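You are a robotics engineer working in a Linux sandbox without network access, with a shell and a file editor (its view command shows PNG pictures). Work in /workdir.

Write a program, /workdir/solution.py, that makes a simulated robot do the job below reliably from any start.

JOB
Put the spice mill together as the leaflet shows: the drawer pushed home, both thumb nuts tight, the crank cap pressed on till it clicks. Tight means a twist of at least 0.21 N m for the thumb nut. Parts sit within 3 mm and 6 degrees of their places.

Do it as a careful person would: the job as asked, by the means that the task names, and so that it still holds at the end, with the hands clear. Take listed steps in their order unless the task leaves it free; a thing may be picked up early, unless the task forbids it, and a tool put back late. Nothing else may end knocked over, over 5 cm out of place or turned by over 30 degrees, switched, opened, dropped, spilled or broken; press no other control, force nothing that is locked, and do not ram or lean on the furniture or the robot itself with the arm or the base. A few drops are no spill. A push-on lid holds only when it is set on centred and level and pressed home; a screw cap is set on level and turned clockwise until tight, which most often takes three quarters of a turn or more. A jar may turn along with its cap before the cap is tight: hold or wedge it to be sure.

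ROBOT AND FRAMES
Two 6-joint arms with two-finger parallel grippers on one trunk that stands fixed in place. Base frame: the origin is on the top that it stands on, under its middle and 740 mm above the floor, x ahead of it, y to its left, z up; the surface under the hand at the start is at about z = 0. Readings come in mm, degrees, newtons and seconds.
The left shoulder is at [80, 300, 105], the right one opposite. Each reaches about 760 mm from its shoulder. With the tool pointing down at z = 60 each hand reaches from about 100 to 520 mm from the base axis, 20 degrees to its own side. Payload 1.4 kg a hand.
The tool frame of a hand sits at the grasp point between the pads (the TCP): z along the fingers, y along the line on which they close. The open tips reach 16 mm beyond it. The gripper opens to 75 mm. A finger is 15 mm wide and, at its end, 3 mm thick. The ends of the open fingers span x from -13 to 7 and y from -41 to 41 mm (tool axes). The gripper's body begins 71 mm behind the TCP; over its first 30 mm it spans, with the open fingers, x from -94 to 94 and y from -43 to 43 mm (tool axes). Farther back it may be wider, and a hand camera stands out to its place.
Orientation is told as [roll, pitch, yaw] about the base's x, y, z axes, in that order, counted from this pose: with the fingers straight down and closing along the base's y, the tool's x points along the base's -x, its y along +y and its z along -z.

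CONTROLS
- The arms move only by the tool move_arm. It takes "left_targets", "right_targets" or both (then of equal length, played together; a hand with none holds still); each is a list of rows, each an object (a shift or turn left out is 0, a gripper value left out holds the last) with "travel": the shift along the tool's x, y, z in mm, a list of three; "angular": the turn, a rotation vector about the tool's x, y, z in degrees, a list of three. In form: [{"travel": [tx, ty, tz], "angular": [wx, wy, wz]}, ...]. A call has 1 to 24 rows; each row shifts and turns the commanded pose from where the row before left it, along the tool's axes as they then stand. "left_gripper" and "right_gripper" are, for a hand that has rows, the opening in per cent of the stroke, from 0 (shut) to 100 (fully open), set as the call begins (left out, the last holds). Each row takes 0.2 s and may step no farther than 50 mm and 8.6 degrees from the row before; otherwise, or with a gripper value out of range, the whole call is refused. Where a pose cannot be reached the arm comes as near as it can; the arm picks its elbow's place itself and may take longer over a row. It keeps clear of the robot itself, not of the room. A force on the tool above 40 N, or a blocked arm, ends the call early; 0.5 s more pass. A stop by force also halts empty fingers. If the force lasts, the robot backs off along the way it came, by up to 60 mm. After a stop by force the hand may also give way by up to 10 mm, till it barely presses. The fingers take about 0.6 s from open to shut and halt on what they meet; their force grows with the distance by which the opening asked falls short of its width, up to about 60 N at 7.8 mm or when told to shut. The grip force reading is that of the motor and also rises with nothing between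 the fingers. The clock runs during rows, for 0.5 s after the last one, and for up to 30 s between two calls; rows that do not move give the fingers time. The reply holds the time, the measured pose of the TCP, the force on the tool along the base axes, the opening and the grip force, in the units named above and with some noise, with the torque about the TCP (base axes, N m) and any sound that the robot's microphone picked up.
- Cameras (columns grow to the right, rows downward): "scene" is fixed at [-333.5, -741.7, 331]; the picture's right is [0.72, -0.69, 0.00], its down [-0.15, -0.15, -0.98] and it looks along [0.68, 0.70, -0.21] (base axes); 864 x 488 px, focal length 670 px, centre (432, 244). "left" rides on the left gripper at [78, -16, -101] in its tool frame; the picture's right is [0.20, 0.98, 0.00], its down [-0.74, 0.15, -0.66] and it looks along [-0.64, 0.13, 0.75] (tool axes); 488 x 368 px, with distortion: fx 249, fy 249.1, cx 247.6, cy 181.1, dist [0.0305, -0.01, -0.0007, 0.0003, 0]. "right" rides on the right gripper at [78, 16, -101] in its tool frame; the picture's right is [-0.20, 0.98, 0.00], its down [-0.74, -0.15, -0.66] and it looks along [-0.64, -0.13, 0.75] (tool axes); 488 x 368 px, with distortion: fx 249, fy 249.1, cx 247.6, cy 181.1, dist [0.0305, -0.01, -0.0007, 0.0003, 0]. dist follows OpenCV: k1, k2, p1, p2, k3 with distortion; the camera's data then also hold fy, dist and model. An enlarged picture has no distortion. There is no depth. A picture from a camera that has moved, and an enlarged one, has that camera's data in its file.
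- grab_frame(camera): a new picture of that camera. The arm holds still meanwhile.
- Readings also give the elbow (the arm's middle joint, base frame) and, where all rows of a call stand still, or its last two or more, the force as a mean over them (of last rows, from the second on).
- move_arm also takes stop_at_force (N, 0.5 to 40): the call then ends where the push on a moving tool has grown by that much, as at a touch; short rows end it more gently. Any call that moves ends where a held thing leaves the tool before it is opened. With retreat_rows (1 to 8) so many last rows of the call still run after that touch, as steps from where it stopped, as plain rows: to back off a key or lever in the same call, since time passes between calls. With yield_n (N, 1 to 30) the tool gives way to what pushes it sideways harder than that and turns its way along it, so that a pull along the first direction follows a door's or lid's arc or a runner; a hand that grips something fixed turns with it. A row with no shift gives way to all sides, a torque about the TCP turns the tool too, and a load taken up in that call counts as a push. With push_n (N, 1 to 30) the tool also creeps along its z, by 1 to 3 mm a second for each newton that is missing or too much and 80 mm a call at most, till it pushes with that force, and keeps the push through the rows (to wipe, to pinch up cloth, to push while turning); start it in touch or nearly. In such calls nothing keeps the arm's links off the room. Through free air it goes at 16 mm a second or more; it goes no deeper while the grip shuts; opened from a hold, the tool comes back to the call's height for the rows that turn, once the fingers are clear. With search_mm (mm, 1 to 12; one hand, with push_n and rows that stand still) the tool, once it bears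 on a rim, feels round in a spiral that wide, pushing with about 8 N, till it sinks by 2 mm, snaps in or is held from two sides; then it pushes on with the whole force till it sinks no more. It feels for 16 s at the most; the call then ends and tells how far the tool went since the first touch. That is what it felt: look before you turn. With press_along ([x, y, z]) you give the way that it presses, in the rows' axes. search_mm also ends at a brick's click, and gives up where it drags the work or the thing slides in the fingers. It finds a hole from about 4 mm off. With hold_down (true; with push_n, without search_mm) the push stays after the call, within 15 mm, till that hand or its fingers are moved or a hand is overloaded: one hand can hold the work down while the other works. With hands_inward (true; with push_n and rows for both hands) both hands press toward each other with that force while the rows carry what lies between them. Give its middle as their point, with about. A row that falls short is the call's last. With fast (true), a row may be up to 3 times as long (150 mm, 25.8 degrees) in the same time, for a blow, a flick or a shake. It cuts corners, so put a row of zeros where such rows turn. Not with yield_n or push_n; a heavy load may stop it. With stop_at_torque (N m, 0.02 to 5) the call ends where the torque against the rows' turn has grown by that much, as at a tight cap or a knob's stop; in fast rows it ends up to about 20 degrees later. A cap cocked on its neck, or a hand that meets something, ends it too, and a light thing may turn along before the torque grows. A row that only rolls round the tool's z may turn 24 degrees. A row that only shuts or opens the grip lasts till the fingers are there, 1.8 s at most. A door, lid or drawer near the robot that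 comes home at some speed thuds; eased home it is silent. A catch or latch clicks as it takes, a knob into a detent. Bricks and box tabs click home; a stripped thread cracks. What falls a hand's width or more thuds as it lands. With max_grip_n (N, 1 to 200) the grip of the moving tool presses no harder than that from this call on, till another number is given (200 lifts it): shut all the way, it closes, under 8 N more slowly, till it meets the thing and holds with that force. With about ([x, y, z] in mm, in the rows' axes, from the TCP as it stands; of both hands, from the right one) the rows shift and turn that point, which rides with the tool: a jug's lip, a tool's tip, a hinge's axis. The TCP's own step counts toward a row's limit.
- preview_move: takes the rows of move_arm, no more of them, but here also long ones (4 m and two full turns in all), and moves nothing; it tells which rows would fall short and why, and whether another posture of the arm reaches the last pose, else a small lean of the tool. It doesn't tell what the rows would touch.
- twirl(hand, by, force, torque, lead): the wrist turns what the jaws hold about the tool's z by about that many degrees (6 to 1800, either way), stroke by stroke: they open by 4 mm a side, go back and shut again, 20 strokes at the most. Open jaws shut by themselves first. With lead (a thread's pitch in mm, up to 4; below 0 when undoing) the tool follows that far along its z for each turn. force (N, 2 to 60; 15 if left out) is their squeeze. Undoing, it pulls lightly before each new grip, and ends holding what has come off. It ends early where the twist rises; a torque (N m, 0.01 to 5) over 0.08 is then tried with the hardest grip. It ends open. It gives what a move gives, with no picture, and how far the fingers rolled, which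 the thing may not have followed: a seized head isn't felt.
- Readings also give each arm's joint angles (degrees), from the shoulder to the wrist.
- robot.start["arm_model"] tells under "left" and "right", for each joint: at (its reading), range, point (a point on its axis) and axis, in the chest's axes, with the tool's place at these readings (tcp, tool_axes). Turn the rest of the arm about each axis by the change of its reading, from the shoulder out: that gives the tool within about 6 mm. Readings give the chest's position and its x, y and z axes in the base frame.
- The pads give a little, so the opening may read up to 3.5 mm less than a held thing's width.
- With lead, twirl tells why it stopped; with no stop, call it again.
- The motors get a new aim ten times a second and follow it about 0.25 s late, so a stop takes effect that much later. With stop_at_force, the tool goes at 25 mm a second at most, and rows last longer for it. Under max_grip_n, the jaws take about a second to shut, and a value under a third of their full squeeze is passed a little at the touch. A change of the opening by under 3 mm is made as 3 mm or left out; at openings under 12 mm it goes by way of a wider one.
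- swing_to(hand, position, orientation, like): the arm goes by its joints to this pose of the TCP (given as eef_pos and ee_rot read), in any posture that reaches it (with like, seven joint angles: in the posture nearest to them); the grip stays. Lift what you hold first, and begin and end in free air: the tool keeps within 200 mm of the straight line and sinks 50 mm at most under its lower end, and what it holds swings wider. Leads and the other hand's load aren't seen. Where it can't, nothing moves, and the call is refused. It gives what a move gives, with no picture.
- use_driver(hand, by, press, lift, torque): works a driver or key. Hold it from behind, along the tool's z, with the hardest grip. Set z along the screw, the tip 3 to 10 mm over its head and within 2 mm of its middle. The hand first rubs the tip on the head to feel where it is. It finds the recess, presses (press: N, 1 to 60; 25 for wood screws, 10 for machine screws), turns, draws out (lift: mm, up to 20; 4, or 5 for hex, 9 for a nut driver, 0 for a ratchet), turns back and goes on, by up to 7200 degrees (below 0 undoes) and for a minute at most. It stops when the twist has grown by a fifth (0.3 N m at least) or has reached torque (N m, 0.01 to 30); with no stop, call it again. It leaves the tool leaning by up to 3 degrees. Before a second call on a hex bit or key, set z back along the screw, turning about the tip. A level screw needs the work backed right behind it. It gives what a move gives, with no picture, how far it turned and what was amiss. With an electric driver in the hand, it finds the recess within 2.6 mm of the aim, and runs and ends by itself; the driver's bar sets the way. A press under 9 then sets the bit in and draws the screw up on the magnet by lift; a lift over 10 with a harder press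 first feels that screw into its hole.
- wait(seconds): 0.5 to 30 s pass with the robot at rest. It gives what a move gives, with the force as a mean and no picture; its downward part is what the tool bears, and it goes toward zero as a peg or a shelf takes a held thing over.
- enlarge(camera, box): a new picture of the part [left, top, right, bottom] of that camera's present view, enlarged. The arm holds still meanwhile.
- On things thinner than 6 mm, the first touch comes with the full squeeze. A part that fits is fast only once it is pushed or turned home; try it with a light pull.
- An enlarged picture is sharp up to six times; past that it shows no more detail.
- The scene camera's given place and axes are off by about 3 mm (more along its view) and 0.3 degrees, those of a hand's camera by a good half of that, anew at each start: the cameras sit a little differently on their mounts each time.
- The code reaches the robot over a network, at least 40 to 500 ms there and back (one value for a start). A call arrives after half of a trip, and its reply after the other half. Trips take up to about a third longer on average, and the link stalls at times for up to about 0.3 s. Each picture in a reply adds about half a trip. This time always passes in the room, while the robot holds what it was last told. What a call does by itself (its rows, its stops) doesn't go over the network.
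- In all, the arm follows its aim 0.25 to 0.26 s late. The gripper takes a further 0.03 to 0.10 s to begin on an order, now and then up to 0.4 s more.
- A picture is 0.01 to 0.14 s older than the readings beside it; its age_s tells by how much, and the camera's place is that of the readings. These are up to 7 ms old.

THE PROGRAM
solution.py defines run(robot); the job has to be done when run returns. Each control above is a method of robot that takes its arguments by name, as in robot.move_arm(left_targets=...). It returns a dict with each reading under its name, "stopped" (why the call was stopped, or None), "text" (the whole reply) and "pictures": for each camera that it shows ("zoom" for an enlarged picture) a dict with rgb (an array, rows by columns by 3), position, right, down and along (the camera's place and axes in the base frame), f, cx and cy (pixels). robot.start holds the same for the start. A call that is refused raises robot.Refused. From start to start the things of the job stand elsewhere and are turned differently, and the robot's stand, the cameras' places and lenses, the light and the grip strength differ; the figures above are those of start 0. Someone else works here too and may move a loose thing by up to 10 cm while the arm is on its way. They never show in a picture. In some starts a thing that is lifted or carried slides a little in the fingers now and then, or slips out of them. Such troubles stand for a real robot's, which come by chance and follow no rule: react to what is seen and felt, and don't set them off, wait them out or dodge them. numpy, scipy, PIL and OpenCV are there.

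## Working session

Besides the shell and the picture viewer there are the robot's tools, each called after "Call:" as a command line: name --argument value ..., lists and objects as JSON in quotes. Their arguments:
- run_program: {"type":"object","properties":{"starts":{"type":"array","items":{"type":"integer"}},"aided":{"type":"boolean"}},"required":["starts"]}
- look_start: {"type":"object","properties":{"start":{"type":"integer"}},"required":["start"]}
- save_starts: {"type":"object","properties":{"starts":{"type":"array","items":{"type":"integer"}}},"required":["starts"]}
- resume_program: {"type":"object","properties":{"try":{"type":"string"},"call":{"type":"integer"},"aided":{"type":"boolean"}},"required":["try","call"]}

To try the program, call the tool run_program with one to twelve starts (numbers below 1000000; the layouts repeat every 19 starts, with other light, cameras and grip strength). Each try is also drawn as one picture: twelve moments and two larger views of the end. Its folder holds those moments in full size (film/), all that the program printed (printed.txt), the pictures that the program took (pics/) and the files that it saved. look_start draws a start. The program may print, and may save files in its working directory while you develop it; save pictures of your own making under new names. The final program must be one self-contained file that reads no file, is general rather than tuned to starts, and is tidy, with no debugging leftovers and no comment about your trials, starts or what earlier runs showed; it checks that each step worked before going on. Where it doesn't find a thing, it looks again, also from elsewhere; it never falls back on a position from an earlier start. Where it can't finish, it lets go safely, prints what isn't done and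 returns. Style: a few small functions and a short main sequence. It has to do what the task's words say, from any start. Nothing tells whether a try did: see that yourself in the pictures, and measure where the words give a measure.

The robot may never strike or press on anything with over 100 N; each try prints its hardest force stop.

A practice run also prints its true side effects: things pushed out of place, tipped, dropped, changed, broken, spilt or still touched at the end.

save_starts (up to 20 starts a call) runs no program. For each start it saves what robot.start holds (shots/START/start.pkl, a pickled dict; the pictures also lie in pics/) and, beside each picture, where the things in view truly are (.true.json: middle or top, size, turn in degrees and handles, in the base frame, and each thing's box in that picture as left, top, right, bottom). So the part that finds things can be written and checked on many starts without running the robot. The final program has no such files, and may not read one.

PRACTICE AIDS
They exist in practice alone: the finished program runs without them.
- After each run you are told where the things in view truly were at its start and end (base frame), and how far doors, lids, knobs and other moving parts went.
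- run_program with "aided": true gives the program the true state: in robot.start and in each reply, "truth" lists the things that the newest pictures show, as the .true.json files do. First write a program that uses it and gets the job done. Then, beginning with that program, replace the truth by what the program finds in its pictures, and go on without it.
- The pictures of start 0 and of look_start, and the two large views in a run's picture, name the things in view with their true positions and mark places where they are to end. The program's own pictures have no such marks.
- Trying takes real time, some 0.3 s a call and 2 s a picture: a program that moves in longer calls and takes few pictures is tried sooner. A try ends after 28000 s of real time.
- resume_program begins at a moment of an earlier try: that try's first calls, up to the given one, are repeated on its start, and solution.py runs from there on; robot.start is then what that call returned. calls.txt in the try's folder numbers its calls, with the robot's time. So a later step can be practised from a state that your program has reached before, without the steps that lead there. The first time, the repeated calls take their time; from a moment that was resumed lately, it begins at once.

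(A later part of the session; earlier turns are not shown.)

```bash
cd /workdir; cat src/10_geometry.py src/20_models.py src/30_vision.py
```

```text
"""Puts the spice mill together with two arms and their hand cameras.

The arms are calibrated on the mill body, the parts are found by fitting their models to picture
edges, and each part is then picked, measured in the hand, lined up, put in place and checked.
Units are mm and degrees; poses are 4 x 4 matrices in the base frame, often stacked in arrays.
"""
from collections import namedtuple
from contextlib import suppress
from copy import copy
from functools import cached_property

import cv2
import numpy as np
from numpy.lib.stride_tricks import sliding_window_view
from scipy.optimize import least_squares
from scipy.spatial import ConvexHull
from scipy.spatial.transform import Rotation

X, Y, Z = 0, 1, 2
UP = np.array([0.0, 0.0, 1.0])
RANDOM = np.random.default_rng(0)


class Trouble(Exception):
    """An attempt did not work out; the step may be tried again."""


# ---------------------------------------------------------------- geometry

def shift(x=0.0, y=0.0, z=0.0):
    x, y, z = np.broadcast_arrays(x, y, z)
    pose = np.tile(np.eye(4), x.shape + (1, 1))
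    pose[..., :3, 3] = np.stack([x, y, z], -1)
    return pose


def turn(axis, degrees):
    angle = np.radians(degrees)
    pose = np.tile(np.eye(4), np.shape(angle) + (1, 1))
    i, j = (axis + 1) % 3, (axis + 2) % 3
    pose[..., i, i] = pose[..., j, j] = np.cos(angle)
    pose[..., j, i], pose[..., i, j] = np.sin(angle), -np.sin(angle)
    return pose


def twist(motion, centre=(0, 0, 0)):
    """The pose that turns about centre by the rotation vector motion[3:] and shifts by motion[:3]."""
    pose = np.eye(4)
    pose[:3, :3] = Rotation.from_rotvec(motion[3:], degrees=True).as_matrix()
    pose[:3, 3] = np.add(motion[:3], centre) - pose[:3, :3] @ centre
    return pose


def untwist(pose):
    rotation = Rotation.from_matrix(pose[..., :3, :3]).as_rotvec(degrees=True)
    return np.concatenate([pose[..., :3, 3], rotation], -1)


def inverse(pose):
    out = np.array(pose)
    out[..., :3, :3] = np.swapaxes(pose[..., :3, :3], -1, -2)
    out[..., :3, 3:] = -out[..., :3, :3] @ pose[..., :3, 3:]
    return out


def apply(pose, points):
    points = np.asarray(points, float)
    if points.ndim == 1:
        return pose[..., :3, :3] @ points + pose[..., :3, 3]
    return points @ np.swapaxes(pose[..., :3, :3], -1, -2) + pose[..., None, :3, 3]


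def length(vectors):
    return np.linalg.norm(vectors, axis=-1)


def unit(vectors):
    return vectors / (length(vectors)[..., None] + 1e-12)


def angle_between(a, b):
    return np.degrees(np.arccos(np.clip((unit(a) * unit(b)).sum(-1), -1, 1)))


def swing(a, b, centre=(0, 0, 0)):
    """The least turn about centre that takes direction a to direction b."""
    return twist(np.r_[0, 0, 0, unit(np.cross(a, b) + 1e-9) * angle_between(a, b)], centre)


def combine(*stacks):
    """All products of one pose from each stack."""
    poses = np.eye(4)[None]
    for stack in stacks:
        poses = (poses[:, None] @ np.reshape(stack, (-1, 4, 4))[None]).reshape(-1, 4, 4)
    return poses


def box(x0, x1, y0, y1, z0, z1):
    return np.array([(x, y, z) for x in (x0, x1) for y in (y0, y1) for z in (z0, z1)], float)


def lathe(*profile, x=0.0, y=0.0):
    """Corners of a convex turned piece, from pairs of radius and height."""
    angles = np.radians(np.arange(0, 360, 10))
    return np.concatenate([np.c_[x + r * np.cos(angles), y + r * np.sin(angles), np.full(36, z)]
                           for r, z in profile])


def cylinder(radius, z0, z1, x=0.0, y=0.0):
    return lathe((radius, z0), (radius, z1), x=x, y=y)


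class Shape:
    """Convex pieces less convex bores, with points along the edges that a camera may see."""

    def __init__(self, pieces, bores=(), step=1.5):
        self.pieces = list(pieces)
        hulls = [ConvexHull(corners) for corners in [*pieces, *bores]]
        planes = [np.unique(hull.equations.round(6) + 0.0, axis=0) for hull in hulls]
        self.solids, self.bores = planes[:len(pieces)], planes[len(pieces):]
        corners = np.concatenate(self.pieces)
        self.low, self.high = corners.min(0), corners.max(0)
        self.middle, self.size = (self.low + self.high) / 2, length(self.high - self.low)
        rows = np.concatenate([self.edge_rows(hull, i >= len(pieces), step) for i, hull in enumerate(hulls)])
        rows = rows[abs(self.distance(rows[:, :3])) < 0.05]
        self.points, self.tangents, self.face_a, self.face_b = np.split(rows[:, :12], 4, axis=1)
        self.in_bore, self.sharp = rows[:, 12] > 0, (self.face_a * self.face_b).sum(1) < 0.85

    @staticmethod
    def edge_rows(hull, is_bore, step):
        rows, normals = [], hull.equations[:, :3]
        for i, neighbours in enumerate(hull.neighbors):
            for corner, j in enumerate(neighbours):
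                if i < j and normals[i] @ normals[j] < (0.85 if is_bore else 0.99999):
                    a, b = hull.points[np.delete(hull.simplices[i], corner)]
                    count = max(1, round(length(b - a) / step))
                    rest = np.r_[unit(b - a), normals[i], normals[j], is_bore]
                    along = (np.arange(count)[:, None] + 0.5) / count
                    rows.append(np.c_[a + (b - a) * along, np.tile(rest, (count, 1))])
        return np.concatenate(rows)

    def distance(self, points):
        def outside(planes):
            return (points @ planes[:, :3].T + planes[:, 3]).max(1)
        distance = np.min([outside(planes) for planes in self.solids], 0)
        for planes in self.bores:
            distance = np.maximum(distance, -outside(planes))
        return distance

    def hides(self, eye, points, grow=-0.12):
        """Which of the points the shape hides from the eye."""
        def span(planes, grow):
            rate = (points - eye) @ planes[:, :3].T + 1e-12
            meet = -(planes[:, :3] @ eye + planes[:, 3] - grow) / rate
            return np.where(rate < 0, meet, 0).max(1).clip(0), np.where(rate > 0, meet, 1).min(1).clip(None, 1)
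        gaps = [span(planes, -grow) for planes in self.bores]
        hidden = np.zeros(len(points), bool)
        for planes in self.solids:
            enter, leave = span(planes, grow)
            for gap_start, gap_end in gaps + gaps:
                enter = np.where((gap_start <= enter) & (gap_end > enter), gap_end, enter)
            hidden |= enter < leave
        return hidden

    def outline(self, eye, most=700):
        """Indices of the edge points that show as lines from the eye."""
        front_a, front_b = (((eye - self.points) * face).sum(1) > 0 for face in (self.face_a, self.face_b))
        index = np.flatnonzero(self.in_bore | (front_a != front_b) | (self.sharp & front_a))
        index = index[np.linspace(0, len(index) - 1, min(most, len(index))).astype(int)]
        return index[~self.hides(eye, self.points[index])]

    @cached_property
    def core(self):
        """Points spread through the inside."""
        points = RANDOM.uniform(self.low, self.high, (4000, 3))
        return points[self.distance(points) < -1][:60]

    def cloud(self, spacing):
        """Points spread over the edges, for collision tests."""
        return self.points[np.unique((self.points / spacing).round(), axis=0, return_index=True)[1]]


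class Body:
    """A shape at a pose."""

    def __init__(self, shape, pose):
        self.shape, self.pose = shape, pose

    @property
    def middle(self):
        return apply(self.pose, self.shape.middle)

    def distance(self, points, within=60.0):
        """Distance of the points from the body, exact only when it is less than within."""
        local = apply(inverse(self.pose), points)
        distance = np.maximum(self.shape.low - local, local - self.shape.high).max(-1)
        near = distance < within
        if near.any():
            distance[near] = self.shape.distance(local[near])
        return distance

    def hides(self, eye, points, grow=-0.12):
        back = inverse(self.pose)
        rays = unit(points - eye)
        near = length(np.cross(self.middle - eye, rays)) < self.shape.size / 2 + abs(grow)
        if near.any():
            near[near] = self.shape.hides(apply(back, eye), apply(back, points[near]), grow)
        return near


# ---------------------------------------------------------------- models

ROD_Y, ROD_TOP, SHAFT_TOP, DECK, BOARD_TOP = 48.0, 175.0, 199.0, 72.0, 12.0
RODS = (ROD_Y, -ROD_Y)


def drum(radius, z0, z1, bevel=0.5):
    return lathe((radius - bevel, z0), (radius, z0 + bevel), (radius, z1 - bevel), (radius - bevel, z1))


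def mouth(radius, z, depth):
    """The chamfer of a bore that goes on from height z in the direction of depth."""
    return lathe((radius + abs(depth), z), (radius, z + depth))


def tube(radius, bore, height):
    return Shape([drum(radius, 0, height)], [cylinder(bore, 0, height), mouth(bore, 0, 1), mouth(bore, height, -1)])


MILL = Shape(
    [box(-54.9, 54.9, -65.9, 65.9, 62.2, DECK), box(-94.4, 60.9, -71.4, 71.4, 3.2, 11.3),
     box(-51.4, 51.4, 30.5, 61.7, 11.3, 62.2), box(-51.4, 51.4, -61.7, -30.5, 11.3, 62.2),
     box(-50.75, -36.6, -35.2, 35.2, 71, DECK + 0.04), *(cylinder(2.75, DECK, ROD_TOP - 0.3, y=y) for y in RODS)],
    [cylinder(7.05, 62.2, DECK), *(cylinder(2.6, 62.2, DECK, x=x) for x in (15.5, -15.5))], step=2)
DRAWER = Shape(
    [box(0, 86.5, -28.2, 28.2, 0, 35.5), box(-5.6, 0, -35.7, 35.7, 0, 45.6),
     *(apply(shift(z=25.8) @ turn(Y, -90), piece)
       for piece in (cylinder(4.7, 5.6, 19), lathe((4.7, 18.2), (8.7, 21.8), (8.7, 35), (7.8, 36))))],
    [box(4.2, 83.3, -24.2, 24.2, 3, 35.5)], step=2)
BUSH = Shape([drum(6.5, 0, 9), drum(12, 8, 17)], [cylinder(4.3, 0, 17), mouth(4.3, 17, -1.2)], step=1)
SHAFT = Shape([lathe((2.7, 0), (4, 1.7), (4, 14)), lathe((16, 14), (6.6, 36)), cylinder(4, 36, 115.5),
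               cylinder(3.4, 115.5, 122), lathe((2.45, 122), (2.45, 130.7), (1.5, 132))], step=1)
SQUARE = Shape([cylinder(4, 105, 115.5), box(-2.85, 2.85, -2.85, 2.85, 115.5, 122)], step=0.4)
BURR = Shape([drum(29, 0, 38), box(-11, 11, -60, 60, 0, 8)],
             [cylinder(19.9, 0, 38), cylinder(26, 32, 38), *(cylinder(3.75, 0, 8, y=y) for y in RODS)])
HOPPER = Shape([drum(25.3, 0, 48)], [cylinder(22.1, 0, 48)])
PILLAR, SPACER, RING = tube(8, 3.5, 72), tube(9, 4.5, 14), tube(17, 4.5, 9)
BRIDGE = Shape([box(-11, 11, -60, 60, 0, 8)], [cylinder(4.5, 0, 8), *(cylinder(3.5, 0, 8, y=y) for y in RODS)])
NUT = Shape([drum(8, 0, 5), drum(14, 4, 14)], [cylinder(3.3, 0, 14), mouth(3.3, 0, 1), mouth(3.3, 14, -1)], step=1)
CRANK = Shape([box(-11, 11, -11, 11, 0, 8), box(-7, 7, -77, -10, 0, 8), cylinder(5, 8, 16, y=-69.3),
               lathe((5, 14.5), (11.7, 26), (11.7, 34.6), (10.7, 37.8), (3.8, 42), y=-69.3)],
              [box(-3.3, 3.3, -3.3, 3.3, 0, 8)])
CAP = Shape([lathe((9.5, 0), (10, 0.5), (10, 13), (5, 17))], [cylinder(2.9, 0, 9), mouth(2.9, 0, 1)], step=1)

BOARD = box(-145, 145, -120, 120, 2, BOARD_TOP)
BURR_BOARD = Shape([BOARD, cylinder(11.6, BOARD_TOP, 20.3, -90, -70), cylinder(9, BOARD_TOP, 28, 90, -70)], step=4)
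PARTS_BOARD = Shape([BOARD, *(box(x - 20, x + 20, y - 3.8, y + 3.8, BOARD_TOP, 20)
                              for x, y in ((-100, 60), (-100, 0), (35, 55), (35, -5))),
                     *(cylinder(2.75, BOARD_TOP, 40, 100, y) for y in (-20, -80))], step=4)
UNSEEN = Shape([box(110, 600, -750, 750, 0, 150)], step=99)
BACKDROP = Shape([np.array([(x + 0.5 * z, y, z) for x in (140, 400) for y in (-600, 600) for z in (0, 330)])], step=99)
STAND = Shape([cylinder(58, 0, 120), np.r_[cylinder(32, 90, 100), cylinder(32, 540, 550, x=-160)],
               *(box(12, 108, y - 112, y + 112, 0, 22) for y in (300, -300))], step=99)

FINGER_Z, FINGER_BACK, FINGER_THICK = (-80, -50, -33, -10, 16), (-98, -98, -60, -30, -6), (25, 25, 18, 7, 2.2)
FINGER_RIBS = [box(x, 6, 0, thick, z, z) for z, x, thick in zip(FINGER_Z, FINGER_BACK, FINGER_THICK)]
FINGERS = [Shape([np.concatenate(ribs) * (1, side, 1) for ribs in (FINGER_RIBS[:4], FINGER_RIBS[3:])], step=99)
           for side in (1, -1)]
PALM = Shape([box(-98, 7, -43, 43, -90, -57)], step=99)
LIMBS = [Shape(pieces, step=99) for pieces in (
    [box(-70, 50, -50, 50, -105, 50)], [box(-45, 45, -45, 45, -264, 45)],
    [np.r_[box(-92, -12, -40, 40, -250, -215), box(-42, 42, -42, 42, 0, 42)]], [box(-110, 42, -42, 42, -74, 42)],
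    [cylinder(38, -205, -90, x=-44), box(-108, 0, -24, 24, -124, -90), box(0, 108, -38, 38, -132, -84)])]


# ---------------------------------------------------------------- pictures

MARGIN = 100


def with_margin(maps):
    return np.pad(np.float32(maps), ((0, 0), (MARGIN, MARGIN), (MARGIN, MARGIN)))


def camera_pose(picture):
    left, _, right = np.linalg.svd(np.c_[picture["right"], picture["down"], picture["along"]])
    pose = shift(*picture["position"])
    pose[:3, :3] = left @ right
    return pose


class View:
    """A picture without distortion, the pose of its camera, and the hand that blocks part of it."""

    def __init__(self, picture, pose, blockers=()):
        self.pose, self.blockers, self.rgb = pose, list(blockers), picture["rgb"]
        self.focal = np.array([picture["f"], picture.get("fy", picture["f"])])
        self.centre = np.array([picture["cx"], picture["cy"]]) - 0.5
        self.size = np.array(self.rgb.shape[1::-1])
        if "dist" in picture:
            matrix = np.c_[np.diag(self.focal), self.centre].tolist() + [[0, 0, 1]]
            self.rgb = cv2.undistort(self.rgb, np.array(matrix, float), np.array(picture["dist"], float))
        tone = np.log(cv2.GaussianBlur(self.rgb.astype(np.float32), (0, 0), 0.9) + 25)
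        self.slopes = [cv2.Scharr(tone, -1, *order) / 32 for order in ((1, 0), (0, 1))]

    @property
    def eye(self):
        return self.pose[:3, 3]

    def project(self, points):
        local = (points - self.eye) @ self.pose[:3, :3]
        return local[..., :2] / local[..., 2:].clip(1) * self.focal + self.centre

    def rays(self, pixels):
        flat = (pixels - self.centre) / self.focal
        return np.concatenate([flat, np.ones_like(flat[..., :1])], -1) @ self.pose[:3, :3].T

    def pixels(self, size, point):
        """How many pixels a size in mm covers at the point."""
        return int(size * self.focal[0] / length(point - self.eye))

    def holds(self, pixels, border=3):
        return ((pixels > border) & (pixels < self.size - 1 - border)).all(-1)

    def sees(self, points, others=()):
        """Which points lie in the picture and are hidden neither by the hand nor by the others."""
        seen = self.holds(self.project(points))
        for body, grow in [(body, 0.8) for body in self.blockers] + [(body, -0.12) for body in others]:
            if seen.any():
                seen[seen] = ~body.hides(self.eye, points[seen], grow)
        return seen

    def edges(self, shape, pose, others=(), most=700):
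        """Indices of the shape's edge points that this view shows."""
        index = shape.outline(apply(inverse(pose), self.eye), most)
        return index[self.sees(apply(pose, shape.points[index]), others)]

    def lines(self, shape, pose, index):
        """Pixels of these edge points and the directions across their edges."""
        points = apply(pose, shape.points[index])
        pixels = self.project(points)
        along = unit(self.project(points + 0.1 * shape.tangents[index] @ pose[:3, :3].T) - pixels)
        return pixels, along[:, ::-1] * (-1, 1)

    @cached_property
    def edge_maps(self):
        """How clear an edge is at each pixel, for eight directions across it."""
        angles = np.arange(8, dtype=np.float32) * np.pi / 8
        return with_margin([cv2.GaussianBlur(saturate(contrast(*self.slopes, np.cos(a), np.sin(a))), (0, 0), 1) for a in angles])

    def match(self, pixels, across, reach):
        """How well edges through these pixels match the picture, for all shifts up to reach."""
        return sweep(self.edge_maps, (np.arctan2(across[:, 1], across[:, 0]) * 8 / np.pi).round().astype(int) % 8, pixels, reach)

    def best_turn(self, scores, pixel):
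        """The turn about the eye that moves the pixel by the shift with the best score."""
        offset = np.array(divmod(scores.argmax(), len(scores)))[::-1] - len(scores) // 2
        return swing(self.rays(pixel), self.rays(pixel + offset), self.eye)

    def snap(self, pixels, across, reach):
        """The nearest clear edge for each pixel, with a weight."""
        steps = np.arange(-int(2 * reach + 2), int(2 * reach + 2) + 1)
        spots = np.float32(pixels[:, None] + steps[:, None] * across[:, None])
        slopes = (cv2.remap(slope, spots, None, cv2.INTER_LINEAR) for slope in self.slopes)
        profile = contrast(*slopes, *np.float32(across.T[:, :, None, None]))
        before, here, after = profile[:, :-2], profile[:, 1:-1], profile[:, 2:]
        strength = saturate(here) * ((here > before) & (here >= after) & (here > 0.008))
        best = np.arange(len(pixels)), (strength * np.exp(-0.5 * (steps[1:-1] / reach) ** 2)).argmax(1)
        bend = np.minimum(before[best] - 2 * here[best] + after[best], -1e-9)
        offset = steps[1:-1][best[1]] + np.clip(0.5 * (before[best] - after[best]) / bend, -1, 1)
        return pixels + offset[:, None] * across, strength[best]


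def contrast(gx, gy, nx, ny):
    """How much the colour, with slopes gx and gy, changes in the direction n and not at right angles to it."""
    return length(gx * nx + gy * ny) - 0.7 * length(gy * nx - gx * ny)


def saturate(change):
    return change.clip(0) / (change.clip(0) + 0.03)


class Fit:
    """Moves bodies, as one, till their edges lie on those in the views.

    It gives the motion, a score from 0 to 1 and the information matrix of the motion about centre.
    spread is the expected shift and turn, and doubt is how far from the model edges are sought, in mm.
    """

    def __init__(self, views, bodies, centre, spread, doubt, others=()):
        prior = np.diag(1 / np.repeat(spread, 6 // len(spread)) ** 2.0)
        found, self.score, self.information = np.zeros(6), 0.0, prior
        widest = doubt * max(view.focal[0] / length(view.eye - centre) for view in views)
        for reach in [*np.geomspace(max(widest, 2), 1, 7), 1]:
            moved = [Body(body.shape, twist(found, centre) @ body.pose) for body in bodies]
            rows = [self.measure(view, body, [b for b in [*moved, *others] if b is not body], centre, reach)
                    for view in views for body in moved]
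            rows = np.concatenate(rows)
            if len(rows) < 12:
                break
            slope, miss, strength = rows[:, :6], rows[:, 6], rows[:, 7]
            for _ in range(4):
                weight = strength / (1 + (miss / (0.6 * reach)) ** 2) ** 2 / 4
                self.information = slope.T @ (slope * weight[:, None]) + prior
                step = -np.linalg.solve(self.information, slope.T @ (weight * miss) + prior @ found)
                found, miss = found + step, miss + slope @ step
            self.score = np.mean(strength * np.exp(-0.5 * miss ** 2))
        self.motion = twist(found, centre)

    @staticmethod
    def measure(view, body, others, centre, reach):
        index = view.edges(body.shape, body.pose, others)
        if not len(index):
            return np.zeros((0, 8))
        points = apply(body.pose, body.shape.points[index])
        pixels, across = view.lines(body.shape, body.pose, index)
        targets, strength = view.snap(pixels, across, reach)
        slope = np.stack([((view.project(points + d) - pixels) * across).sum(1) for d in np.eye(3) / 100], 1) * 100
        return np.c_[slope, np.radians(np.cross(points - centre, slope)), ((pixels - targets) * across).sum(1), strength]


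def sweep(maps, layers, pixels, reach):
    """The mean of the maps, which have a margin, at these layers and pixels, for all shifts up to reach."""
    size, step = (2 * reach + 1,) * 2, 1 + (reach > 24)
    windows = sliding_window_view(maps, size, (1, 2))[..., ::step, ::step]
    column, row = (pixels.round().astype(int) + MARGIN - reach).clip(0, np.array(windows.shape[2:0:-1]) - 1).T
    return cv2.resize(windows[layers, row, column].mean(0), size)


def slide(view, bodies, reach, others=()):
    """The best score, and its turn about the eye, when the bodies' edges are slid over the picture."""
    lines = [view.lines(body.shape, body.pose, view.edges(
        body.shape, body.pose, [b for b in [*bodies, *others] if b is not body], 400)) for body in bodies]
    pixels, across = (np.concatenate(column) for column in zip(*lines))
    if len(pixels) < 12:
        return 0.0, np.eye(4)
    scores = view.match(pixels, across, min(reach, MARGIN))
    return scores.max(), view.best_turn(cv2.GaussianBlur(scores, (0, 0), 0.3 + reach / 15), pixels.mean(0))
```

```bash
cd /workdir; cat src/40_arm.py src/45_parts.py src/50_cell.py src/60_calibrate.py
```

```text
# ---------------------------------------------------------------- arms

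DOWN = turn(Y, 180)
UPPER_ARM, FOREARM, ELBOW_BEND, WRIST = 264.0, 252.24, 13.76, 74.0
FLANGE_TO_TCP = shift(44.0, 0, 166.1)
LIMITS = np.array([(-140, 140), (-52, 116), (30, 173), (-87, 87), (-87, 87), (-117, 117)], float)
REST = np.array([0.0, -38, 102, 58, 0, 0])
FRICTION = np.array([0.33, 0.6, 0.3, 0.45, 0.35, 0.4])
STIFFNESS = np.array([1.4, 1.4, 1.4, 0.175, 0.175, 0.175])
STROKE = 75.0


def frames(joints):
    """Frames of shoulder, elbow, wrist, flange and tool, from the foot of the arm."""
    q = np.moveaxis(joints, -1, 0)
    shoulder = turn(Z, q[0]) @ shift(20, 0, 105)
    elbow = shoulder @ turn(Y, q[1]) @ shift(z=UPPER_ARM)
    wrist = elbow @ turn(Y, q[2] - ELBOW_BEND) @ shift(z=FOREARM)
    flange = wrist @ turn(Y, q[3] + ELBOW_BEND) @ shift(z=WRIST)
    return shoulder, elbow, wrist, flange, flange @ turn(X, -q[4]) @ turn(Z, -q[5]) @ FLANGE_TO_TCP


def joints_for(tool):
    """The joint angles for a tool pose given from the foot of the arm; nan where there are none."""
    x, y, z = np.moveaxis((tool @ inverse(FLANGE_TO_TCP))[..., :3, 3], -1, 0)
    heading = np.degrees(np.arctan2(y, x))
    axes = turn(Z, -heading) @ tool
    pitch = np.arctan2(axes[..., 0, 2], axes[..., 2, 2]) % (2 * np.pi)
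    out, up = np.hypot(x, y) - 20 - WRIST * np.sin(pitch), z - 105 - WRIST * np.cos(pitch)
    cosine = (out ** 2 + up ** 2 - UPPER_ARM ** 2 - FOREARM ** 2) / (2 * UPPER_ARM * FOREARM)
    bend = np.arccos(np.where(abs(cosine) < 1, cosine, np.nan))
    lean = np.arctan2(out, up) - np.arctan2(FOREARM * np.sin(bend), UPPER_ARM + FOREARM * cosine)
    rest = np.stack([lean, bend, pitch - lean - bend, np.arcsin(axes[..., 1, 2].clip(-1, 1)),
                     -np.arctan2(axes[..., 1, 0], axes[..., 1, 1])], -1)
    return np.concatenate([heading[..., None], np.degrees(rest) + (0, ELBOW_BEND, -ELBOW_BEND, 0, 0)], -1)


def leeway(joints):
    """Degrees to the nearest joint limit; negative out of reach."""
    return np.nan_to_num(np.minimum(joints - LIMITS[:, 0], LIMITS[:, 1] - joints).min(-1), nan=-99)


def sag(joints):
    """How far the links bend beyond the motors under their weight."""
    q = np.radians(np.moveaxis(joints, -1, 0))
    pitch = q[1] + q[2] + q[3]
    hand = 1.44 * np.sin(pitch)
    forearm = hand + 4.85 * np.sin(q[1] + q[2] - np.radians(ELBOW_BEND))
    sideways = np.sin(q[4]) * np.cos(pitch)
    return np.stack([0 * hand, 0.04 * (forearm + 8.2 * np.sin(q[1])), 0.07 * forearm, 0.2 * hand,
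                     0.2 * sideways + 0.12 * np.tanh(10 * sideways), 0 * hand], -1)


def strain(joints, point, force):
    """How far the aims of the motors must lead for a force (N) at this point of the tool frame."""
    joints = np.asarray(joints)[..., None, :]
    rates = apply(frames(joints + np.eye(6) / 10)[-1], point) - apply(frames(joints)[-1], point)
    return np.degrees(rates @ force) / 100 / STIFFNESS


def tool_steps(path):
    """The tool's shift and turn, in its own axes, from each row of joint angles to the next."""
    poses = frames(np.array(path))[-1]
    return untwist(inverse(poses[:-1]) @ poses[1:])


def strides(path):
    return length(tool_steps(path).reshape(-1, 2, 3))


class Arm:
    """One arm: its readings, its calibration, its hand camera and its plain moves."""

    ERROR_SIZES = np.r_[10, 10, 4, 1, 1, 0.1, [2.0] * 6, [1.2] * 3, [0.15] * 3]

    def __init__(self, robot, name):
        self.robot, self.name = robot, name
        side = 1 if name == "left" else -1
        self.foot, self.rest = shift(60, 300 * side, 0), REST + (25 * side, 0, 0, 0, 0, 0)
        self.errors, self.sightings = np.zeros(18), []
        self.leads, self.adrift = np.array([FRICTION, -FRICTION]), False
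        self.load, self.in_hand, self.holding_gap = None, np.eye(4), 0.0
        self.note(robot.start)
        self.aim = self.goal = self.motors
        self.lens = robot.start["pictures"][name]
        self.mount = self.given_mount = inverse(self.foot @ frames(self.motors)[-1]) @ camera_pose(self.lens)

    def note(self, reply):
        pose = shift(*reply[self.name + "_eef_pos"])
        pose[:3, :3] = Rotation.from_euler("xyz", reply[self.name + "_ee_rot"], degrees=True).as_matrix()
        self.motors = joints_for(inverse(self.foot) @ pose @ DOWN)
        self.gap, self.reply = reply[self.name + "_finger_gap"], reply
        if self.load:
            self.load.pose = self.tool @ self.in_hand

    def call(self, control, **arguments):
        try:
            return getattr(self.robot, control)(**arguments)
        except self.robot.Refused as refusal:
            raise Trouble(f"{control} was refused: {refusal}") from refusal

    @property
    def has_lost_load(self):
        return self.load and (self.gap < self.holding_gap - 4 or "left the tool" in self.reply["text"])

    @property
    def joints(self):
        """The motor angles less the play of the first joint."""
        return self.motors - (0.15 * np.tanh(10 * (self.aim[0] - self.motors[0])), 0, 0, 0, 0, 0)

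    def links(self, joints, errors=None):
        errors = self.errors if errors is None else errors
        foot = self.foot @ twist(errors[:6])
        return [foot @ frame for frame in frames(joints + errors[6:12] + sag(joints))]

    @property
    def tool(self):
        return self.links(self.joints)[-1]

    def solve(self, tool):
        joints = joints_for(inverse(self.foot @ twist(self.errors[:6])) @ tool) - self.errors[6:12]
        return joints - sag(joints)

    def learn(self):
        """Fits the errors of the arm and of its camera's mount to the measured camera poses."""
        joints, cameras = (np.array(column) for column in zip(*self.sightings))

        def misses(errors):
            expected = self.links(joints, errors)[-1] @ self.given_mount @ twist(errors[12:])
            miss = untwist(inverse(expected) @ cameras) / (0.6, 0.6, 0.6, 0.12, 0.12, 0.12)
            return np.r_[miss.ravel(), errors / self.ERROR_SIZES]
        self.errors = least_squares(misses, self.errors, loss="soft_l1", f_scale=2, max_nfev=30).x
        self.mount = self.given_mount @ twist(self.errors[12:])

    def hand(self, tool):
        """The fingers and the palm as bodies."""
        fingers = [Body(shape, tool @ shift(y=side * self.gap / 2)) for shape, side in zip(FINGERS, (1, -1))]
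        return fingers + [Body(PALM, tool)]

    def bodies(self, joints):
        links = self.links(joints)
        return [Body(shape, frame) for shape, frame in zip(LIMBS, links)] + self.hand(links[-1])

    def picture(self, target=None, radius=0.0):
        """A view from the hand camera: the whole picture, or the part round a target, enlarged."""
        camera = self.tool @ self.mount
        if target is None:
            picture = self.call("grab_frame", camera=self.name)["pictures"][self.name]
        else:
            lens = self.lens
            size, (x, y, depth) = np.array(lens["rgb"].shape[1::-1]), apply(inverse(camera), target)
            half = size / 2 * np.clip(2 * lens["f"] * radius / max(depth, 1) / size[1], 1 / 6, 0.95)
            middle = np.clip(np.array([x, y]) / max(depth, 1) * lens["f"] + (lens["cx"], lens["cy"]), half, size - half)
            corners = [int(value) for value in np.r_[middle - half, middle + half]]
            picture = self.call("enlarge", camera=self.name, box=corners)["pictures"]["zoom"]
        return View(picture, camera, self.hand(self.tool))

    def send(self, aims, opening=None):
        """Commands the joint angles, one row each, after setting the opening (mm)."""
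        aims = np.array([self.aim, *aims])
        counts = (strides(aims) / (48, 8.3)).max(1).astype(int) + 1
        aims = np.concatenate([np.linspace(a, b, count + 1)[1:] for a, b, count in zip(aims, aims[1:], counts)])
        rows = [{"travel": step[:3].tolist(), "angular": step[3:].tolist()} for step in tool_steps([self.aim, *aims])]
        for first in range(0, len(rows), 24):
            orders = {self.name + "_targets": rows[first:first + 24]}
            if opening is not None and first == 0:
                orders[self.name + "_gripper"] = float(np.clip(100 * opening / STROKE, 0, 100))
            reply = self.call("move_arm", **orders)
            self.aim = np.array(aims[:first + 24][-1])
            self.note(reply)
            if reply["stopped"] or "out of reach" in reply["text"]:
                self.aim, self.goal, self.adrift = self.motors, self.motors, True
                raise Trouble(f"the {self.name} arm stopped: {reply['stopped'] or 'out of reach'}")
            if self.has_lost_load:
                raise Trouble(f"the {self.load.name} has slipped out of the fingers")

    def play(self, path, opening=None, push=(0, 0, 0), free=False):
        """Follows the joint angles of the path, with aims that allow for friction, the load and a push (N).

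        A move through free air also teaches the arm how far each joint has to be led either way.
        """
        path = np.array(path)
        rising = 0.5 + 0.5 * np.tanh(np.diff([self.joints, *path], axis=0) / 0.1)
        shares = np.stack([rising, 1 - rising], 1)
        aims = path + (shares * self.leads).sum(1)
        if self.load:
            aims += strain(path, apply(self.in_hand, self.load.shape.middle), self.load.weight * UP + push)
        self.goal = path[-1]
        self.send([*np.linspace(self.aim, aims[0], int(abs(aims[0] - self.aim).max() / 3) + 3)[1:-1], *aims], opening)
        if free:
            self.leads = (self.leads + 0.35 * shares[-1] * (self.goal - self.joints).clip(-1, 1)).clip(-1.5, 1.5)

    def glide(self, *waypoints, pace=1.0):
        """Goes through the waypoints on straight lines in joint space."""
        path = [self.goal]
        for goal in waypoints:
            rows = 40 * (strides(np.linspace(path[-1], goal, 41)) / (33, 6)).max() / pace
            path += list(np.linspace(path[-1], goal, int(rows) + 2)[1:])
        self.play(path[1:], free=not self.adrift)
        if self.adrift:
            self.reset_aim()

    def line(self, *tools, step=10.0, **options):
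        """Goes through the poses on straight lines."""
        poses = [self.tool]
        for tool in tools:
            start, way = poses[-1], untwist(inverse(poses[-1]) @ tool)
            rows = int(max(length(way[:3]), 3 * length(way[3:])) / step) + 1
            poses += [start @ twist(way * (k + 1) / rows) for k in range(rows)]
        path = self.solve(np.array(poses[1:]))
        if leeway(path).min() < -1:
            raise Trouble(f"the {self.name} arm cannot reach that far")
        self.play(path, **options)

    def reach(self, tool, tolerance=1.0, tries=3):
        """Goes straight to the pose through free air, and nudges till it is there."""
        for _ in range(tries):
            self.line(tool, free=True)
            if length(untwist(inverse(tool) @ self.tool) * (1, 1, 1, 0.5, 0.5, 0.5)) < tolerance:
                return

    def reset_aim(self):
        """Commands the aim outright: after a stop it is known only roughly."""
        pose = self.foot @ frames(self.aim)[-1] @ DOWN
        angles = Rotation.from_matrix(pose[:3, :3]).as_euler("xyz", degrees=True)
        self.note(self.call("swing_to", hand=self.name, position=pose[:3, 3].tolist(), orientation=angles.tolist()))
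        self.adrift = False

    def grip(self, opening):
        self.send([self.aim] * 2, opening)


# ---------------------------------------------------------------- parts

def pinches(width, z0, z1, place=np.eye(4), merit=0.0):
    """Tool poses that pinch a strip from z0 to z1 of the place's axis, with their widths and merits."""
    pitches = np.arange(0, 181, 6)
    if z1 - z0 > 16:
        heights, spots = np.linspace(z0 + 5, z1 - 6, int((z1 - z0) / 12) + 1)[:, None] + 0 * pitches, shift(3, 0, -5)
    else:
        heights = (z0 + z1) / 2 + np.outer((0, 2, 3.5, 5), 2 * np.cos(np.radians(pitches)).clip(-0.5, 0.5))
        spots = shift([-1.5, 2.5], 0, [-11.5, -6])
    tools = combine(shift(z=heights) @ turn(Y, -pitches), DOWN, turn(Z, [0, 180]), spots)
    x, _, z = np.moveaxis(apply(inverse(tools), np.arange(z0, z1, 0.5)[:, None] * UP), -1, 0)
    touch = 0.5 * ((x < 4.5) & (x > np.interp(z, FINGER_Z, FINGER_BACK) + 2) & (abs(z) < 14.5)).sum(1)
    tools, touch = place @ tools[touch >= 3], touch[touch >= 3]
    side_view = 1 - abs(tools[:, 2, :3] @ (0.61, 0, -0.79))
    return tools, np.full(len(tools), float(width)), merit + 3 * np.log(touch.clip(0, 14)) + 2 * side_view


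REVERSIBLE = ("hopper", "pillar", "bridge", "spacer", "ring")


def attitudes(shape, folds, reversible):
    """Turns that stand for all the ways in which a part with this symmetry may lie."""
    if folds < 3:
        leans = [twist((0, 0, 0, 16 * np.cos(a), 16 * np.sin(a), 0)) for a in np.radians(np.arange(0, 360, 60))]
        return combine([np.eye(4), *leans], turn(Z, np.arange(0, 360 / folds, 7.5)))
    count = int(max(0.05 * shape.size ** 2, 120))
    tilts = np.degrees(np.arccos(np.linspace(1, -1, count)))
    return (turn(Z, 137.5 * np.arange(count)) @ turn(Y, tilts))[tilts < (97 if reversible else 115 if shape is SHAFT else 181)]


class Part(Body):
    """A part of the mill: how it may be held, and where and how it goes on.

    seat is its place in the mill's frame, and it comes there from the direction way. At each of the
    gates, so many mm before its seat, it meets a guide. It may be let go at any of the stops, and
    then settles by the motion slump. On the table it lies still at any of the tilts in rests.
    """

    def __init__(self, name, shape, weight, folds, strips, seat, gates, stops=(0,), way=UP, slump=np.eye(4), rests=(0,)):
        super().__init__(shape, None)
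        self.name, self.weight, self.seat, self.way = name, weight, shift(*seat), np.array(way)
        self.gates, self.stops, self.slump, self.rests = gates, np.array(stops), slump, rests
        self.spins, self.placed, self.mishaps = turn(Z, np.arange(folds) * 360 / folds), False, 0
        self.attitudes = attitudes(shape, folds, name in REVERSIBLE)
        self.grasps, self.widths, self.merits = (np.concatenate(column) for column in zip(*strips))


def parts_list():
    """The parts in the leaflet's order."""
    knob, across = shift(z=25.8) @ turn(Y, -90), turn(Z, 90)
    return [
        Part("drawer", DRAWER, 0.7, 1, [*(pinches(56.4, 8, 35.5, shift(16) @ turn(Z, yaw)) for yaw in (0, 180)),
                                   *(pinches(9.8, 20, 35.5, shift(-0.7, y) @ turn(Z, yaw), -2)
                                     for y, yaw in ((-17, 90), (17, 270))),
                                   *(pinches(17.4, 22, 35, knob @ turn(Z, yaw)) for yaw in (150, 180, 210))],
             (-52, 0, 13), [(87, "mill")], stops=(0, 12, 24, 36, 48), way=(-1, 0, 0)),
        Part("bush", BUSH, 0.35, 24, [pinches(24, 8, 17)], (0, 0, 64), [(8, "mill")], rests=(0, 90)),
        Part("shaft", SHAFT, 1.1, 24, [pinches(8, 40, 90), pinches(6.5, 117, 131, merit=-9)], (0, 0, 67), [(14, "bush")], rests=(96.6,)),
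< truncated lines 294-304 >
...(90, 270)], (0, 0, 183.4), [(16, "shaft"), (6, None)],
             slump=twist((0, 0, 0, 11, 0, 0), (0, -13, 0))),
        Part("cap", CAP, 0.05, 24, [pinches(20, 0, 13)], (0, 0, 191.4), [(8, "crank")], (4,), rests=(0, 90))]


# ---------------------------------------------------------------- keeping clear

def finger_spheres():
    rows = []
    for z in (14.9, 11, 7, 2, -4, -11, -20, -30, -42):
        radius, back = max(1.5, 0.62 * np.interp(z, FINGER_Z, FINGER_THICK)), np.interp(z, FINGER_Z, FINGER_BACK)
        count = int((6 - back) / max(3.5, 1.6 * radius)) + 1
        rows += [(x, radius, z, radius) for x in np.linspace(6 - 0.7 * radius, back + 0.9 * radius, count)]
    return np.array(rows)


FINGER_SPHERES = finger_spheres()
HAND_SPHERES = np.array([
    *FINGER_SPHERES, *(FINGER_SPHERES * (1, -1, 1, 1)),
    *((x, y, -63.5, 6.5) for x in np.linspace(-91, 2, 9) for y in np.linspace(-39, 39, 8)),
    *((x, y, -82, 19) for x in np.linspace(-80, -9, 4) for y in (-28, 0, 28)),
    *((-44, 0, z, 37) for z in (-105, -130, -155, -180)), (-85, 0, -100, 24)])
JAW_SIDES = np.r_[np.repeat((0.5, -0.5), len(FINGER_SPHERES)), np.zeros(len(HAND_SPHERES) - 2 * len(FINGER_SPHERES))]


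def hand_spheres(arm, gaps, cargo):
    """Centres in the tool frame, for each gap, and radii that cover the hand, its camera and its cargo."""
    camera = apply(arm.mount, (0, 0, -10))
    centres = HAND_SPHERES[:, :3] + np.multiply.outer(np.outer(gaps, JAW_SIDES), (0, 1, 0))
    rest = np.r_[np.linspace((-16, 0, -121), camera, 8), cargo]
    return (np.concatenate([centres, np.broadcast_to(rest, (len(gaps), *rest.shape))], 1),
            np.r_[HAND_SPHERES[:, 3], [11] * 7, 23, np.full(len(cargo), 4.0)])


def link_spheres(links):
    """Centres and radii that cover base, upper arm, forearm and wrist."""
    shoulder, elbow, wrist, flange, _ = links
    spots = [(shoulder, (-20, 0, -60), 50), (shoulder, (0, 0, 0), 50),
             *((elbow, (0, 0, z), 40) for z in (-220, -176, -132, -88, -44)), (elbow, (0, 0, 0), 50),
             *((wrist, (x, 0, z), 38) for x, z in ((-52, -215), (-44, -175), (-33, -130), (-22, -85), (-11, -42))),
             (wrist, (0, 0, 0), 45), (flange, (-66, 0, 0), 46)]
    return np.stack([apply(frame, spot) for frame, spot, _ in spots], -2), np.array([r for *_, r in spots], float)


def clearance(arm, joints, gaps, bodies, cargo=np.zeros((0, 3)), enough=12.0):
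    """The room, up to enough mm, that the arm has at each row of joints; negative on a collision."""
    room = np.full(len(joints), -99.0)
    within = leeway(joints) >= 0
    if not within.any():
        return room
    links = arm.links(joints[within])
    centres, radii = hand_spheres(arm, np.broadcast_to(gaps, len(joints))[within], cargo)
    hand, (limbs, limb_radii) = apply(links[-1], centres), link_spheres(links)
    coarse = (radii > 15) | (np.arange(len(radii)) % 9 == 0)
    least = (length(hand[:, coarse, None] - limbs[:, None, :10]) - radii[coarse, None] - limb_radii[:10]).min((1, 2)) - 9
    points, radii = np.concatenate([hand, limbs[:, 4:]], 1), np.r_[radii, limb_radii[4:] + 5]
    least = np.minimum(least, (points[..., 2] - radii).min(1))
    for body in bodies:
        near = (least > -3) & (body.distance(links[-1][:, :3, 3], 0) < 450)
        if near.any():
            least[near] = np.minimum(least[near], (body.distance(points[near], radii + enough) - radii).min(1))
    room[within] = least.clip(None, enough)
    return room


class Cell:
    """Both arms and all that is known to stand round them."""

    def __init__(self, robot):
        self.arms = [Arm(robot, name) for name in ("left", "right")]
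        self.mill, self.backdrop, self.unseen = Body(MILL, None), Body(BACKDROP, None), Body(UNSEEN, np.eye(4))
        self.boards = [Body(BURR_BOARD, None), Body(PARTS_BOARD, None)]
        self.parts = parts_list()

    def other(self, arm):
        return self.arms[arm is self.arms[0]]

    def part(self, name):
        return next(part for part in self.parts if part.name == name)

    def holder(self, part):
        return next((arm for arm in self.arms if arm.load is part), None)

    def occluders(self, *without):
        return [body for body in (self.mill, *self.boards, *self.parts) if body.pose is not None and body not in without]

    def things(self, *without):
        keep_out = [body for body in (self.backdrop, self.unseen, Body(STAND, np.eye(4))) if body.pose is not None]
        return self.occluders(*without) + keep_out

    def around(self, arm, *without):
        """All that this arm may run into."""
        other = self.other(arm)
        return self.things(arm.load, *without) + other.bodies(other.joints)

    def when_alone(self, arm, *without):
        """All that this arm may run into once the other one is parked."""
        other = self.other(arm)
        return self.things(*without) + other.bodies(other.rest)[:2]

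    @property
    def built(self):
        return [self.mill, *(part for part in self.parts if part.placed)]

    def ground(self, points):
        """The height of the table, of a board or of the rests on it under each point."""
        height = np.zeros(len(points))
        for board in (board for board in self.boards if board.pose is not None):
            local = apply(inverse(board.pose), points)[:, :2]
            for low, high in ((piece.min(0), piece.max(0)) for piece in board.shape.pieces if len(piece) == 8):
                height = np.maximum(height, high[Z] * ((local > low[:2] + 2) & (local < high[:2] - 2)).all(1))
        return height

    def move_mill(self, motion):
        for body in self.built:
            body.pose = motion @ body.pose

    def route(self, arm, goal):
        """Waypoints from the arm's aim to the goal that keep clear of everything."""
        bodies = self.around(arm)
        cargo = apply(arm.in_hand, arm.load.shape.cloud(6)) if arm.load else np.zeros((0, 3))

        def room(joints):
            return clearance(arm, joints, arm.gap, bodies, cargo)

        def is_clear(*waypoints):
            path = np.concatenate([np.linspace(a, b, int(abs(b - a).max() / 2) + 2)
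                                   for a, b in zip(waypoints, waypoints[1:])])
            tools = frames(path)[-1][:, :3, 3]
            needed = np.minimum(np.minimum(ends[0] - 1 + length(tools - tools[0]) / 10,
                                           ends[1] - 1 + length(tools - tools[-1]) / 10), 11)
            return all((room(path[k::4]) >= needed[k::4]).all() for k in range(min(4, len(path))))

        start = arm.goal.clip(*LIMITS.T)
        ends = room(np.array([start, goal])).clip(None, 3)
        if is_clear(start, goal):
            return [goal]
        tucked = [np.r_[end[0], REST[1:4], end[4:]] for end in (start, goal)]
        mix = RANDOM.random((300, 1))
        vias = start * mix + goal * (1 - mix) + RANDOM.normal(size=(300, 6)) * 14 - (0, 14, 6, 0, 0, 0)
        vias = vias[room(vias) > 11]
        vias = vias[np.argsort(abs(vias - start).max(1) + abs(vias - goal).max(1))]
        raised = [end - (0, 12, 4, 4, 0, 0) for end in (start, goal)]
        for waypoints in [*([via] for via in vias[:30:2]), raised, tucked, [raised[0], *tucked, raised[1]],
                          *([raised[0], via, raised[1]] for via in vias[:40]), *([via] for via in vias[30:])]:
            if is_clear(start, *waypoints, goal):
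                return [*waypoints, goal]
        raise Trouble(f"the {arm.name} arm finds no clear way")

    def travel(self, arm, goal):
        arm.glide(*self.route(arm, goal), pace=0.8 if arm.load else 1.0)

    def park(self, arm):
        if abs(arm.rest - arm.goal).max() > 1:
            self.travel(arm, arm.rest)

    def viewpoints(self, arm, target, distances, aside, count=6000):
        """Joint angles and camera places that have the target in the free part of the picture, up to so far aside."""
        spread = RANDOM.uniform(-1, 1, (7, count))
        tools = turn(Z, 180 * spread[0]) @ turn(Y, 80 * abs(spread[1])) @ DOWN @ turn(Z, 180 * spread[2])
        sight = unit(np.c_[aside * spread[3], -0.38 + 0.1 * spread[4], np.ones(count)])
        spots = apply(arm.mount, sight * np.interp(spread[5], (-1, 1), distances)[:, None])
        tools[:, :3, 3] = target - (tools[:, :3, :3] @ spots[..., None])[..., 0]
        joints = arm.solve(tools)
        within = leeway(joints) > 3
        return joints[within], (tools[within] @ arm.mount)[:, :3, 3]

    def look_from(self, arm, target, distances, merit, spare=10.0, keep_off=(), subject=None):
        """Takes the arm to the clear viewpoint that has the most merit(directions to the eye)."""
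        joints, eyes = self.viewpoints(arm, target, distances, 0.6 if subject else 0.2)
        order = np.argsort(abs(joints - arm.goal).max(1) / 250 - merit(unit(eyes - target)))
        bodies = self.around(arm)
        for batch in np.array_split(order, len(order) // 40 + 1):
            for i in batch[clearance(arm, joints[batch], arm.gap, [*bodies, *keep_off], enough=spare + 1) > spare]:
                if not any(body.hides(eyes[i], target[None], 3.0)[0] and body.distance(target[None])[0] > 3
                           for body in bodies + arm.bodies(joints[i])[:3] if body is not subject):
                    try:
                        route = self.route(arm, joints[i])
                    except Trouble:
                        continue
                    return arm.glide(*route)
        raise Trouble(f"the {arm.name} arm finds no place to look from")

    def overlook(self, target, merit):
        """Takes the nearer arm to where it sees the target from afar, and gives that arm."""
        arm = self.arms[int(target[Y] < 0)]
        self.park(self.other(arm))
        self.look_from(arm, target, (310, 420), merit, spare=20)
        return arm


# ---------------------------------------------------------------- calibration

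def rise(arm):
    """Lifts the hand straight up, tilting it as far as the wrist needs, and shuts the fingers."""
    path = [arm.solve(shift(z=h) @ twist((0, 0, 0, *(-0.3 * h * frames(arm.aim)[0][:3, 1])), arm.tool[:3, 3]) @ arm.tool)
            for h in np.linspace(25, 125, 5)]
    arm.play(path)
    arm.reset_aim()
    arm.grip(0)


def level_grid(height, low, high, step):
    """Points on a level plane, as an array of rows along x and columns along y."""
    x, y = np.meshgrid(*(np.arange(a, b, step) for a, b in zip(low, high)), indexing="ij")
    return np.dstack([x, y, np.full(x.shape, height)])


def set_level(view, pose, height):
    """The level pose on the table whose face at this height lies on the same line of sight as that of pose."""
    ray = apply(pose, height * UP) - view.eye
    x, y, _ = view.eye + ray * (height - view.eye[Z]) / ray[Z]
    return shift(x, y) @ turn(Z, np.degrees(np.arctan2(pose[1, 0], pose[0, 0])))


def sight_mill(cell, view, pose, reach):
    """Fits the mill, as far as it is built, in one view from a rough pose. Gives the score and the fitted pose."""
    def bodies(pose):
        return [Body(MILL, pose), *(Body(part.shape, pose @ inverse(cell.mill.pose) @ part.pose) for part in cell.built[1:])]
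    rolls = [twist(np.r_[0, 0, 0, roll * unit(apply(pose, MILL.middle) - view.eye)], view.eye) for roll in (0, -2.5, 2.5, -5, 5)]
    starts = [(*slide(view, bodies(roll @ pose), reach), roll) for roll in rolls[:1 if reach < 20 else 5]]
    _, slid, roll = max(starts, key=lambda start: start[0])
    pose = slid @ roll @ pose
    fit = Fit([view], bodies(pose), apply(pose, MILL.middle), (15, 4), 5)
    return fit.score, fit.motion @ pose


def mill_guesses(view):
    """Poses of the mill body under the largest green patches of the view."""
    points = level_grid(DECK, (150, -450), (560, 450), 4)
    colours = cv2.remap(view.rgb, np.float32(view.project(points)), None, cv2.INTER_LINEAR)
    red, green, blue = np.moveaxis(colours + 4.0, -1, 0)
    share = cv2.blur(((green > 1.17 * red) & (green > 0.85 * blue) & (blue > 0.9 * red)) * 1.0, (35, 31))
    for _ in range(3):
        best = np.unravel_index(share.argmax(), share.shape)
        if share[best] < 0.3:
            return
        plateau = (share > 0.93 * share[best]) & (length(points - points[best]) < 90)
        share[length(points - points[best]) < 90] = 0
        yield shift(*points[plateau].mean(0)[:2] - MILL.middle[:2])


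def find_mill(cell):
    """Looks along the table for the mill body, and again at it if it is partly hidden. Gives its pose."""
    spots = [(370, 0), (370, -170), (370, 170), (320, -80), (320, 80), (420, -20), (370, -280), (370, 280)]
    for _ in range(len(spots)):
        view = cell.overlook(np.array([*spots.pop(0), DECK]), lambda way: way[:, Z]).picture()
        fits = (sight_mill(cell, view, guess @ turn(Z, yaw), 24) for guess in mill_guesses(view) for yaw in (0, -15, 15, -30, 30))
        pose = next((pose for score, pose in fits if score > 0.43), None)
        if pose is not None and view.sees(apply(pose, MILL.points)).mean() > 0.8:
            return set_level(view, pose, DECK)
        if pose is not None:
            spots.insert(0, pose[:2, 3] - (20, 0))
    raise Trouble("the mill body is not to be seen")


def calibrate(cell, arm, wanted=8):
    """Learns the arm's errors from views of the mill body out of many directions."""
    middle, ways = apply(cell.mill.pose, (-10, 0, 80)), []

    def novelty(way):
        return np.min([angle_between(way, old) / 40 for old in ways] + [1 + way[:, 2]], 0)

    for _ in range(2 * wanted):
        known = len(arm.sightings) > 1
        cell.look_from(arm, middle, (230, 330) if known else (290, 380), novelty, spare=12 if known else 25)
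        view = arm.picture(middle, 105 if known else 135)
        ways.append(unit(view.eye - middle))
        score, pose = sight_mill(cell, view, cell.mill.pose, 14 if known else 44)
        if score > 0.45:
            arm.sightings.append((arm.joints, cell.mill.pose @ inverse(pose) @ view.pose))
            arm.learn()
        if len(arm.sightings) == wanted:
            return
    raise Trouble(f"the {arm.name} arm could not be calibrated")


def square_up(cell):
    """Moves the mill's pose, and all that is measured from it, till the arms' feet are where they belong."""
    for _ in range(3):
        left, right = (arm.foot[:3, 3] + arm.errors[:3] for arm in cell.arms)
        x, y, _ = (left + right) / 2
        motion = shift(60) @ turn(Z, np.degrees(np.arctan2(*(left - right)[:2]))) @ shift(-x, -y)
        cell.mill.pose = cell.backdrop.pose = motion @ cell.mill.pose
        for arm in cell.arms:
            arm.sightings = [(joints, motion @ camera) for joints, camera in arm.sightings]
            arm.learn()


def prepare(cell):
    for arm in cell.arms:
        rise(arm)
    cell.mill.pose = cell.backdrop.pose = find_mill(cell)
    for arm in cell.arms:
        cell.park(cell.other(arm))
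        calibrate(cell, arm)
    square_up(cell)
```

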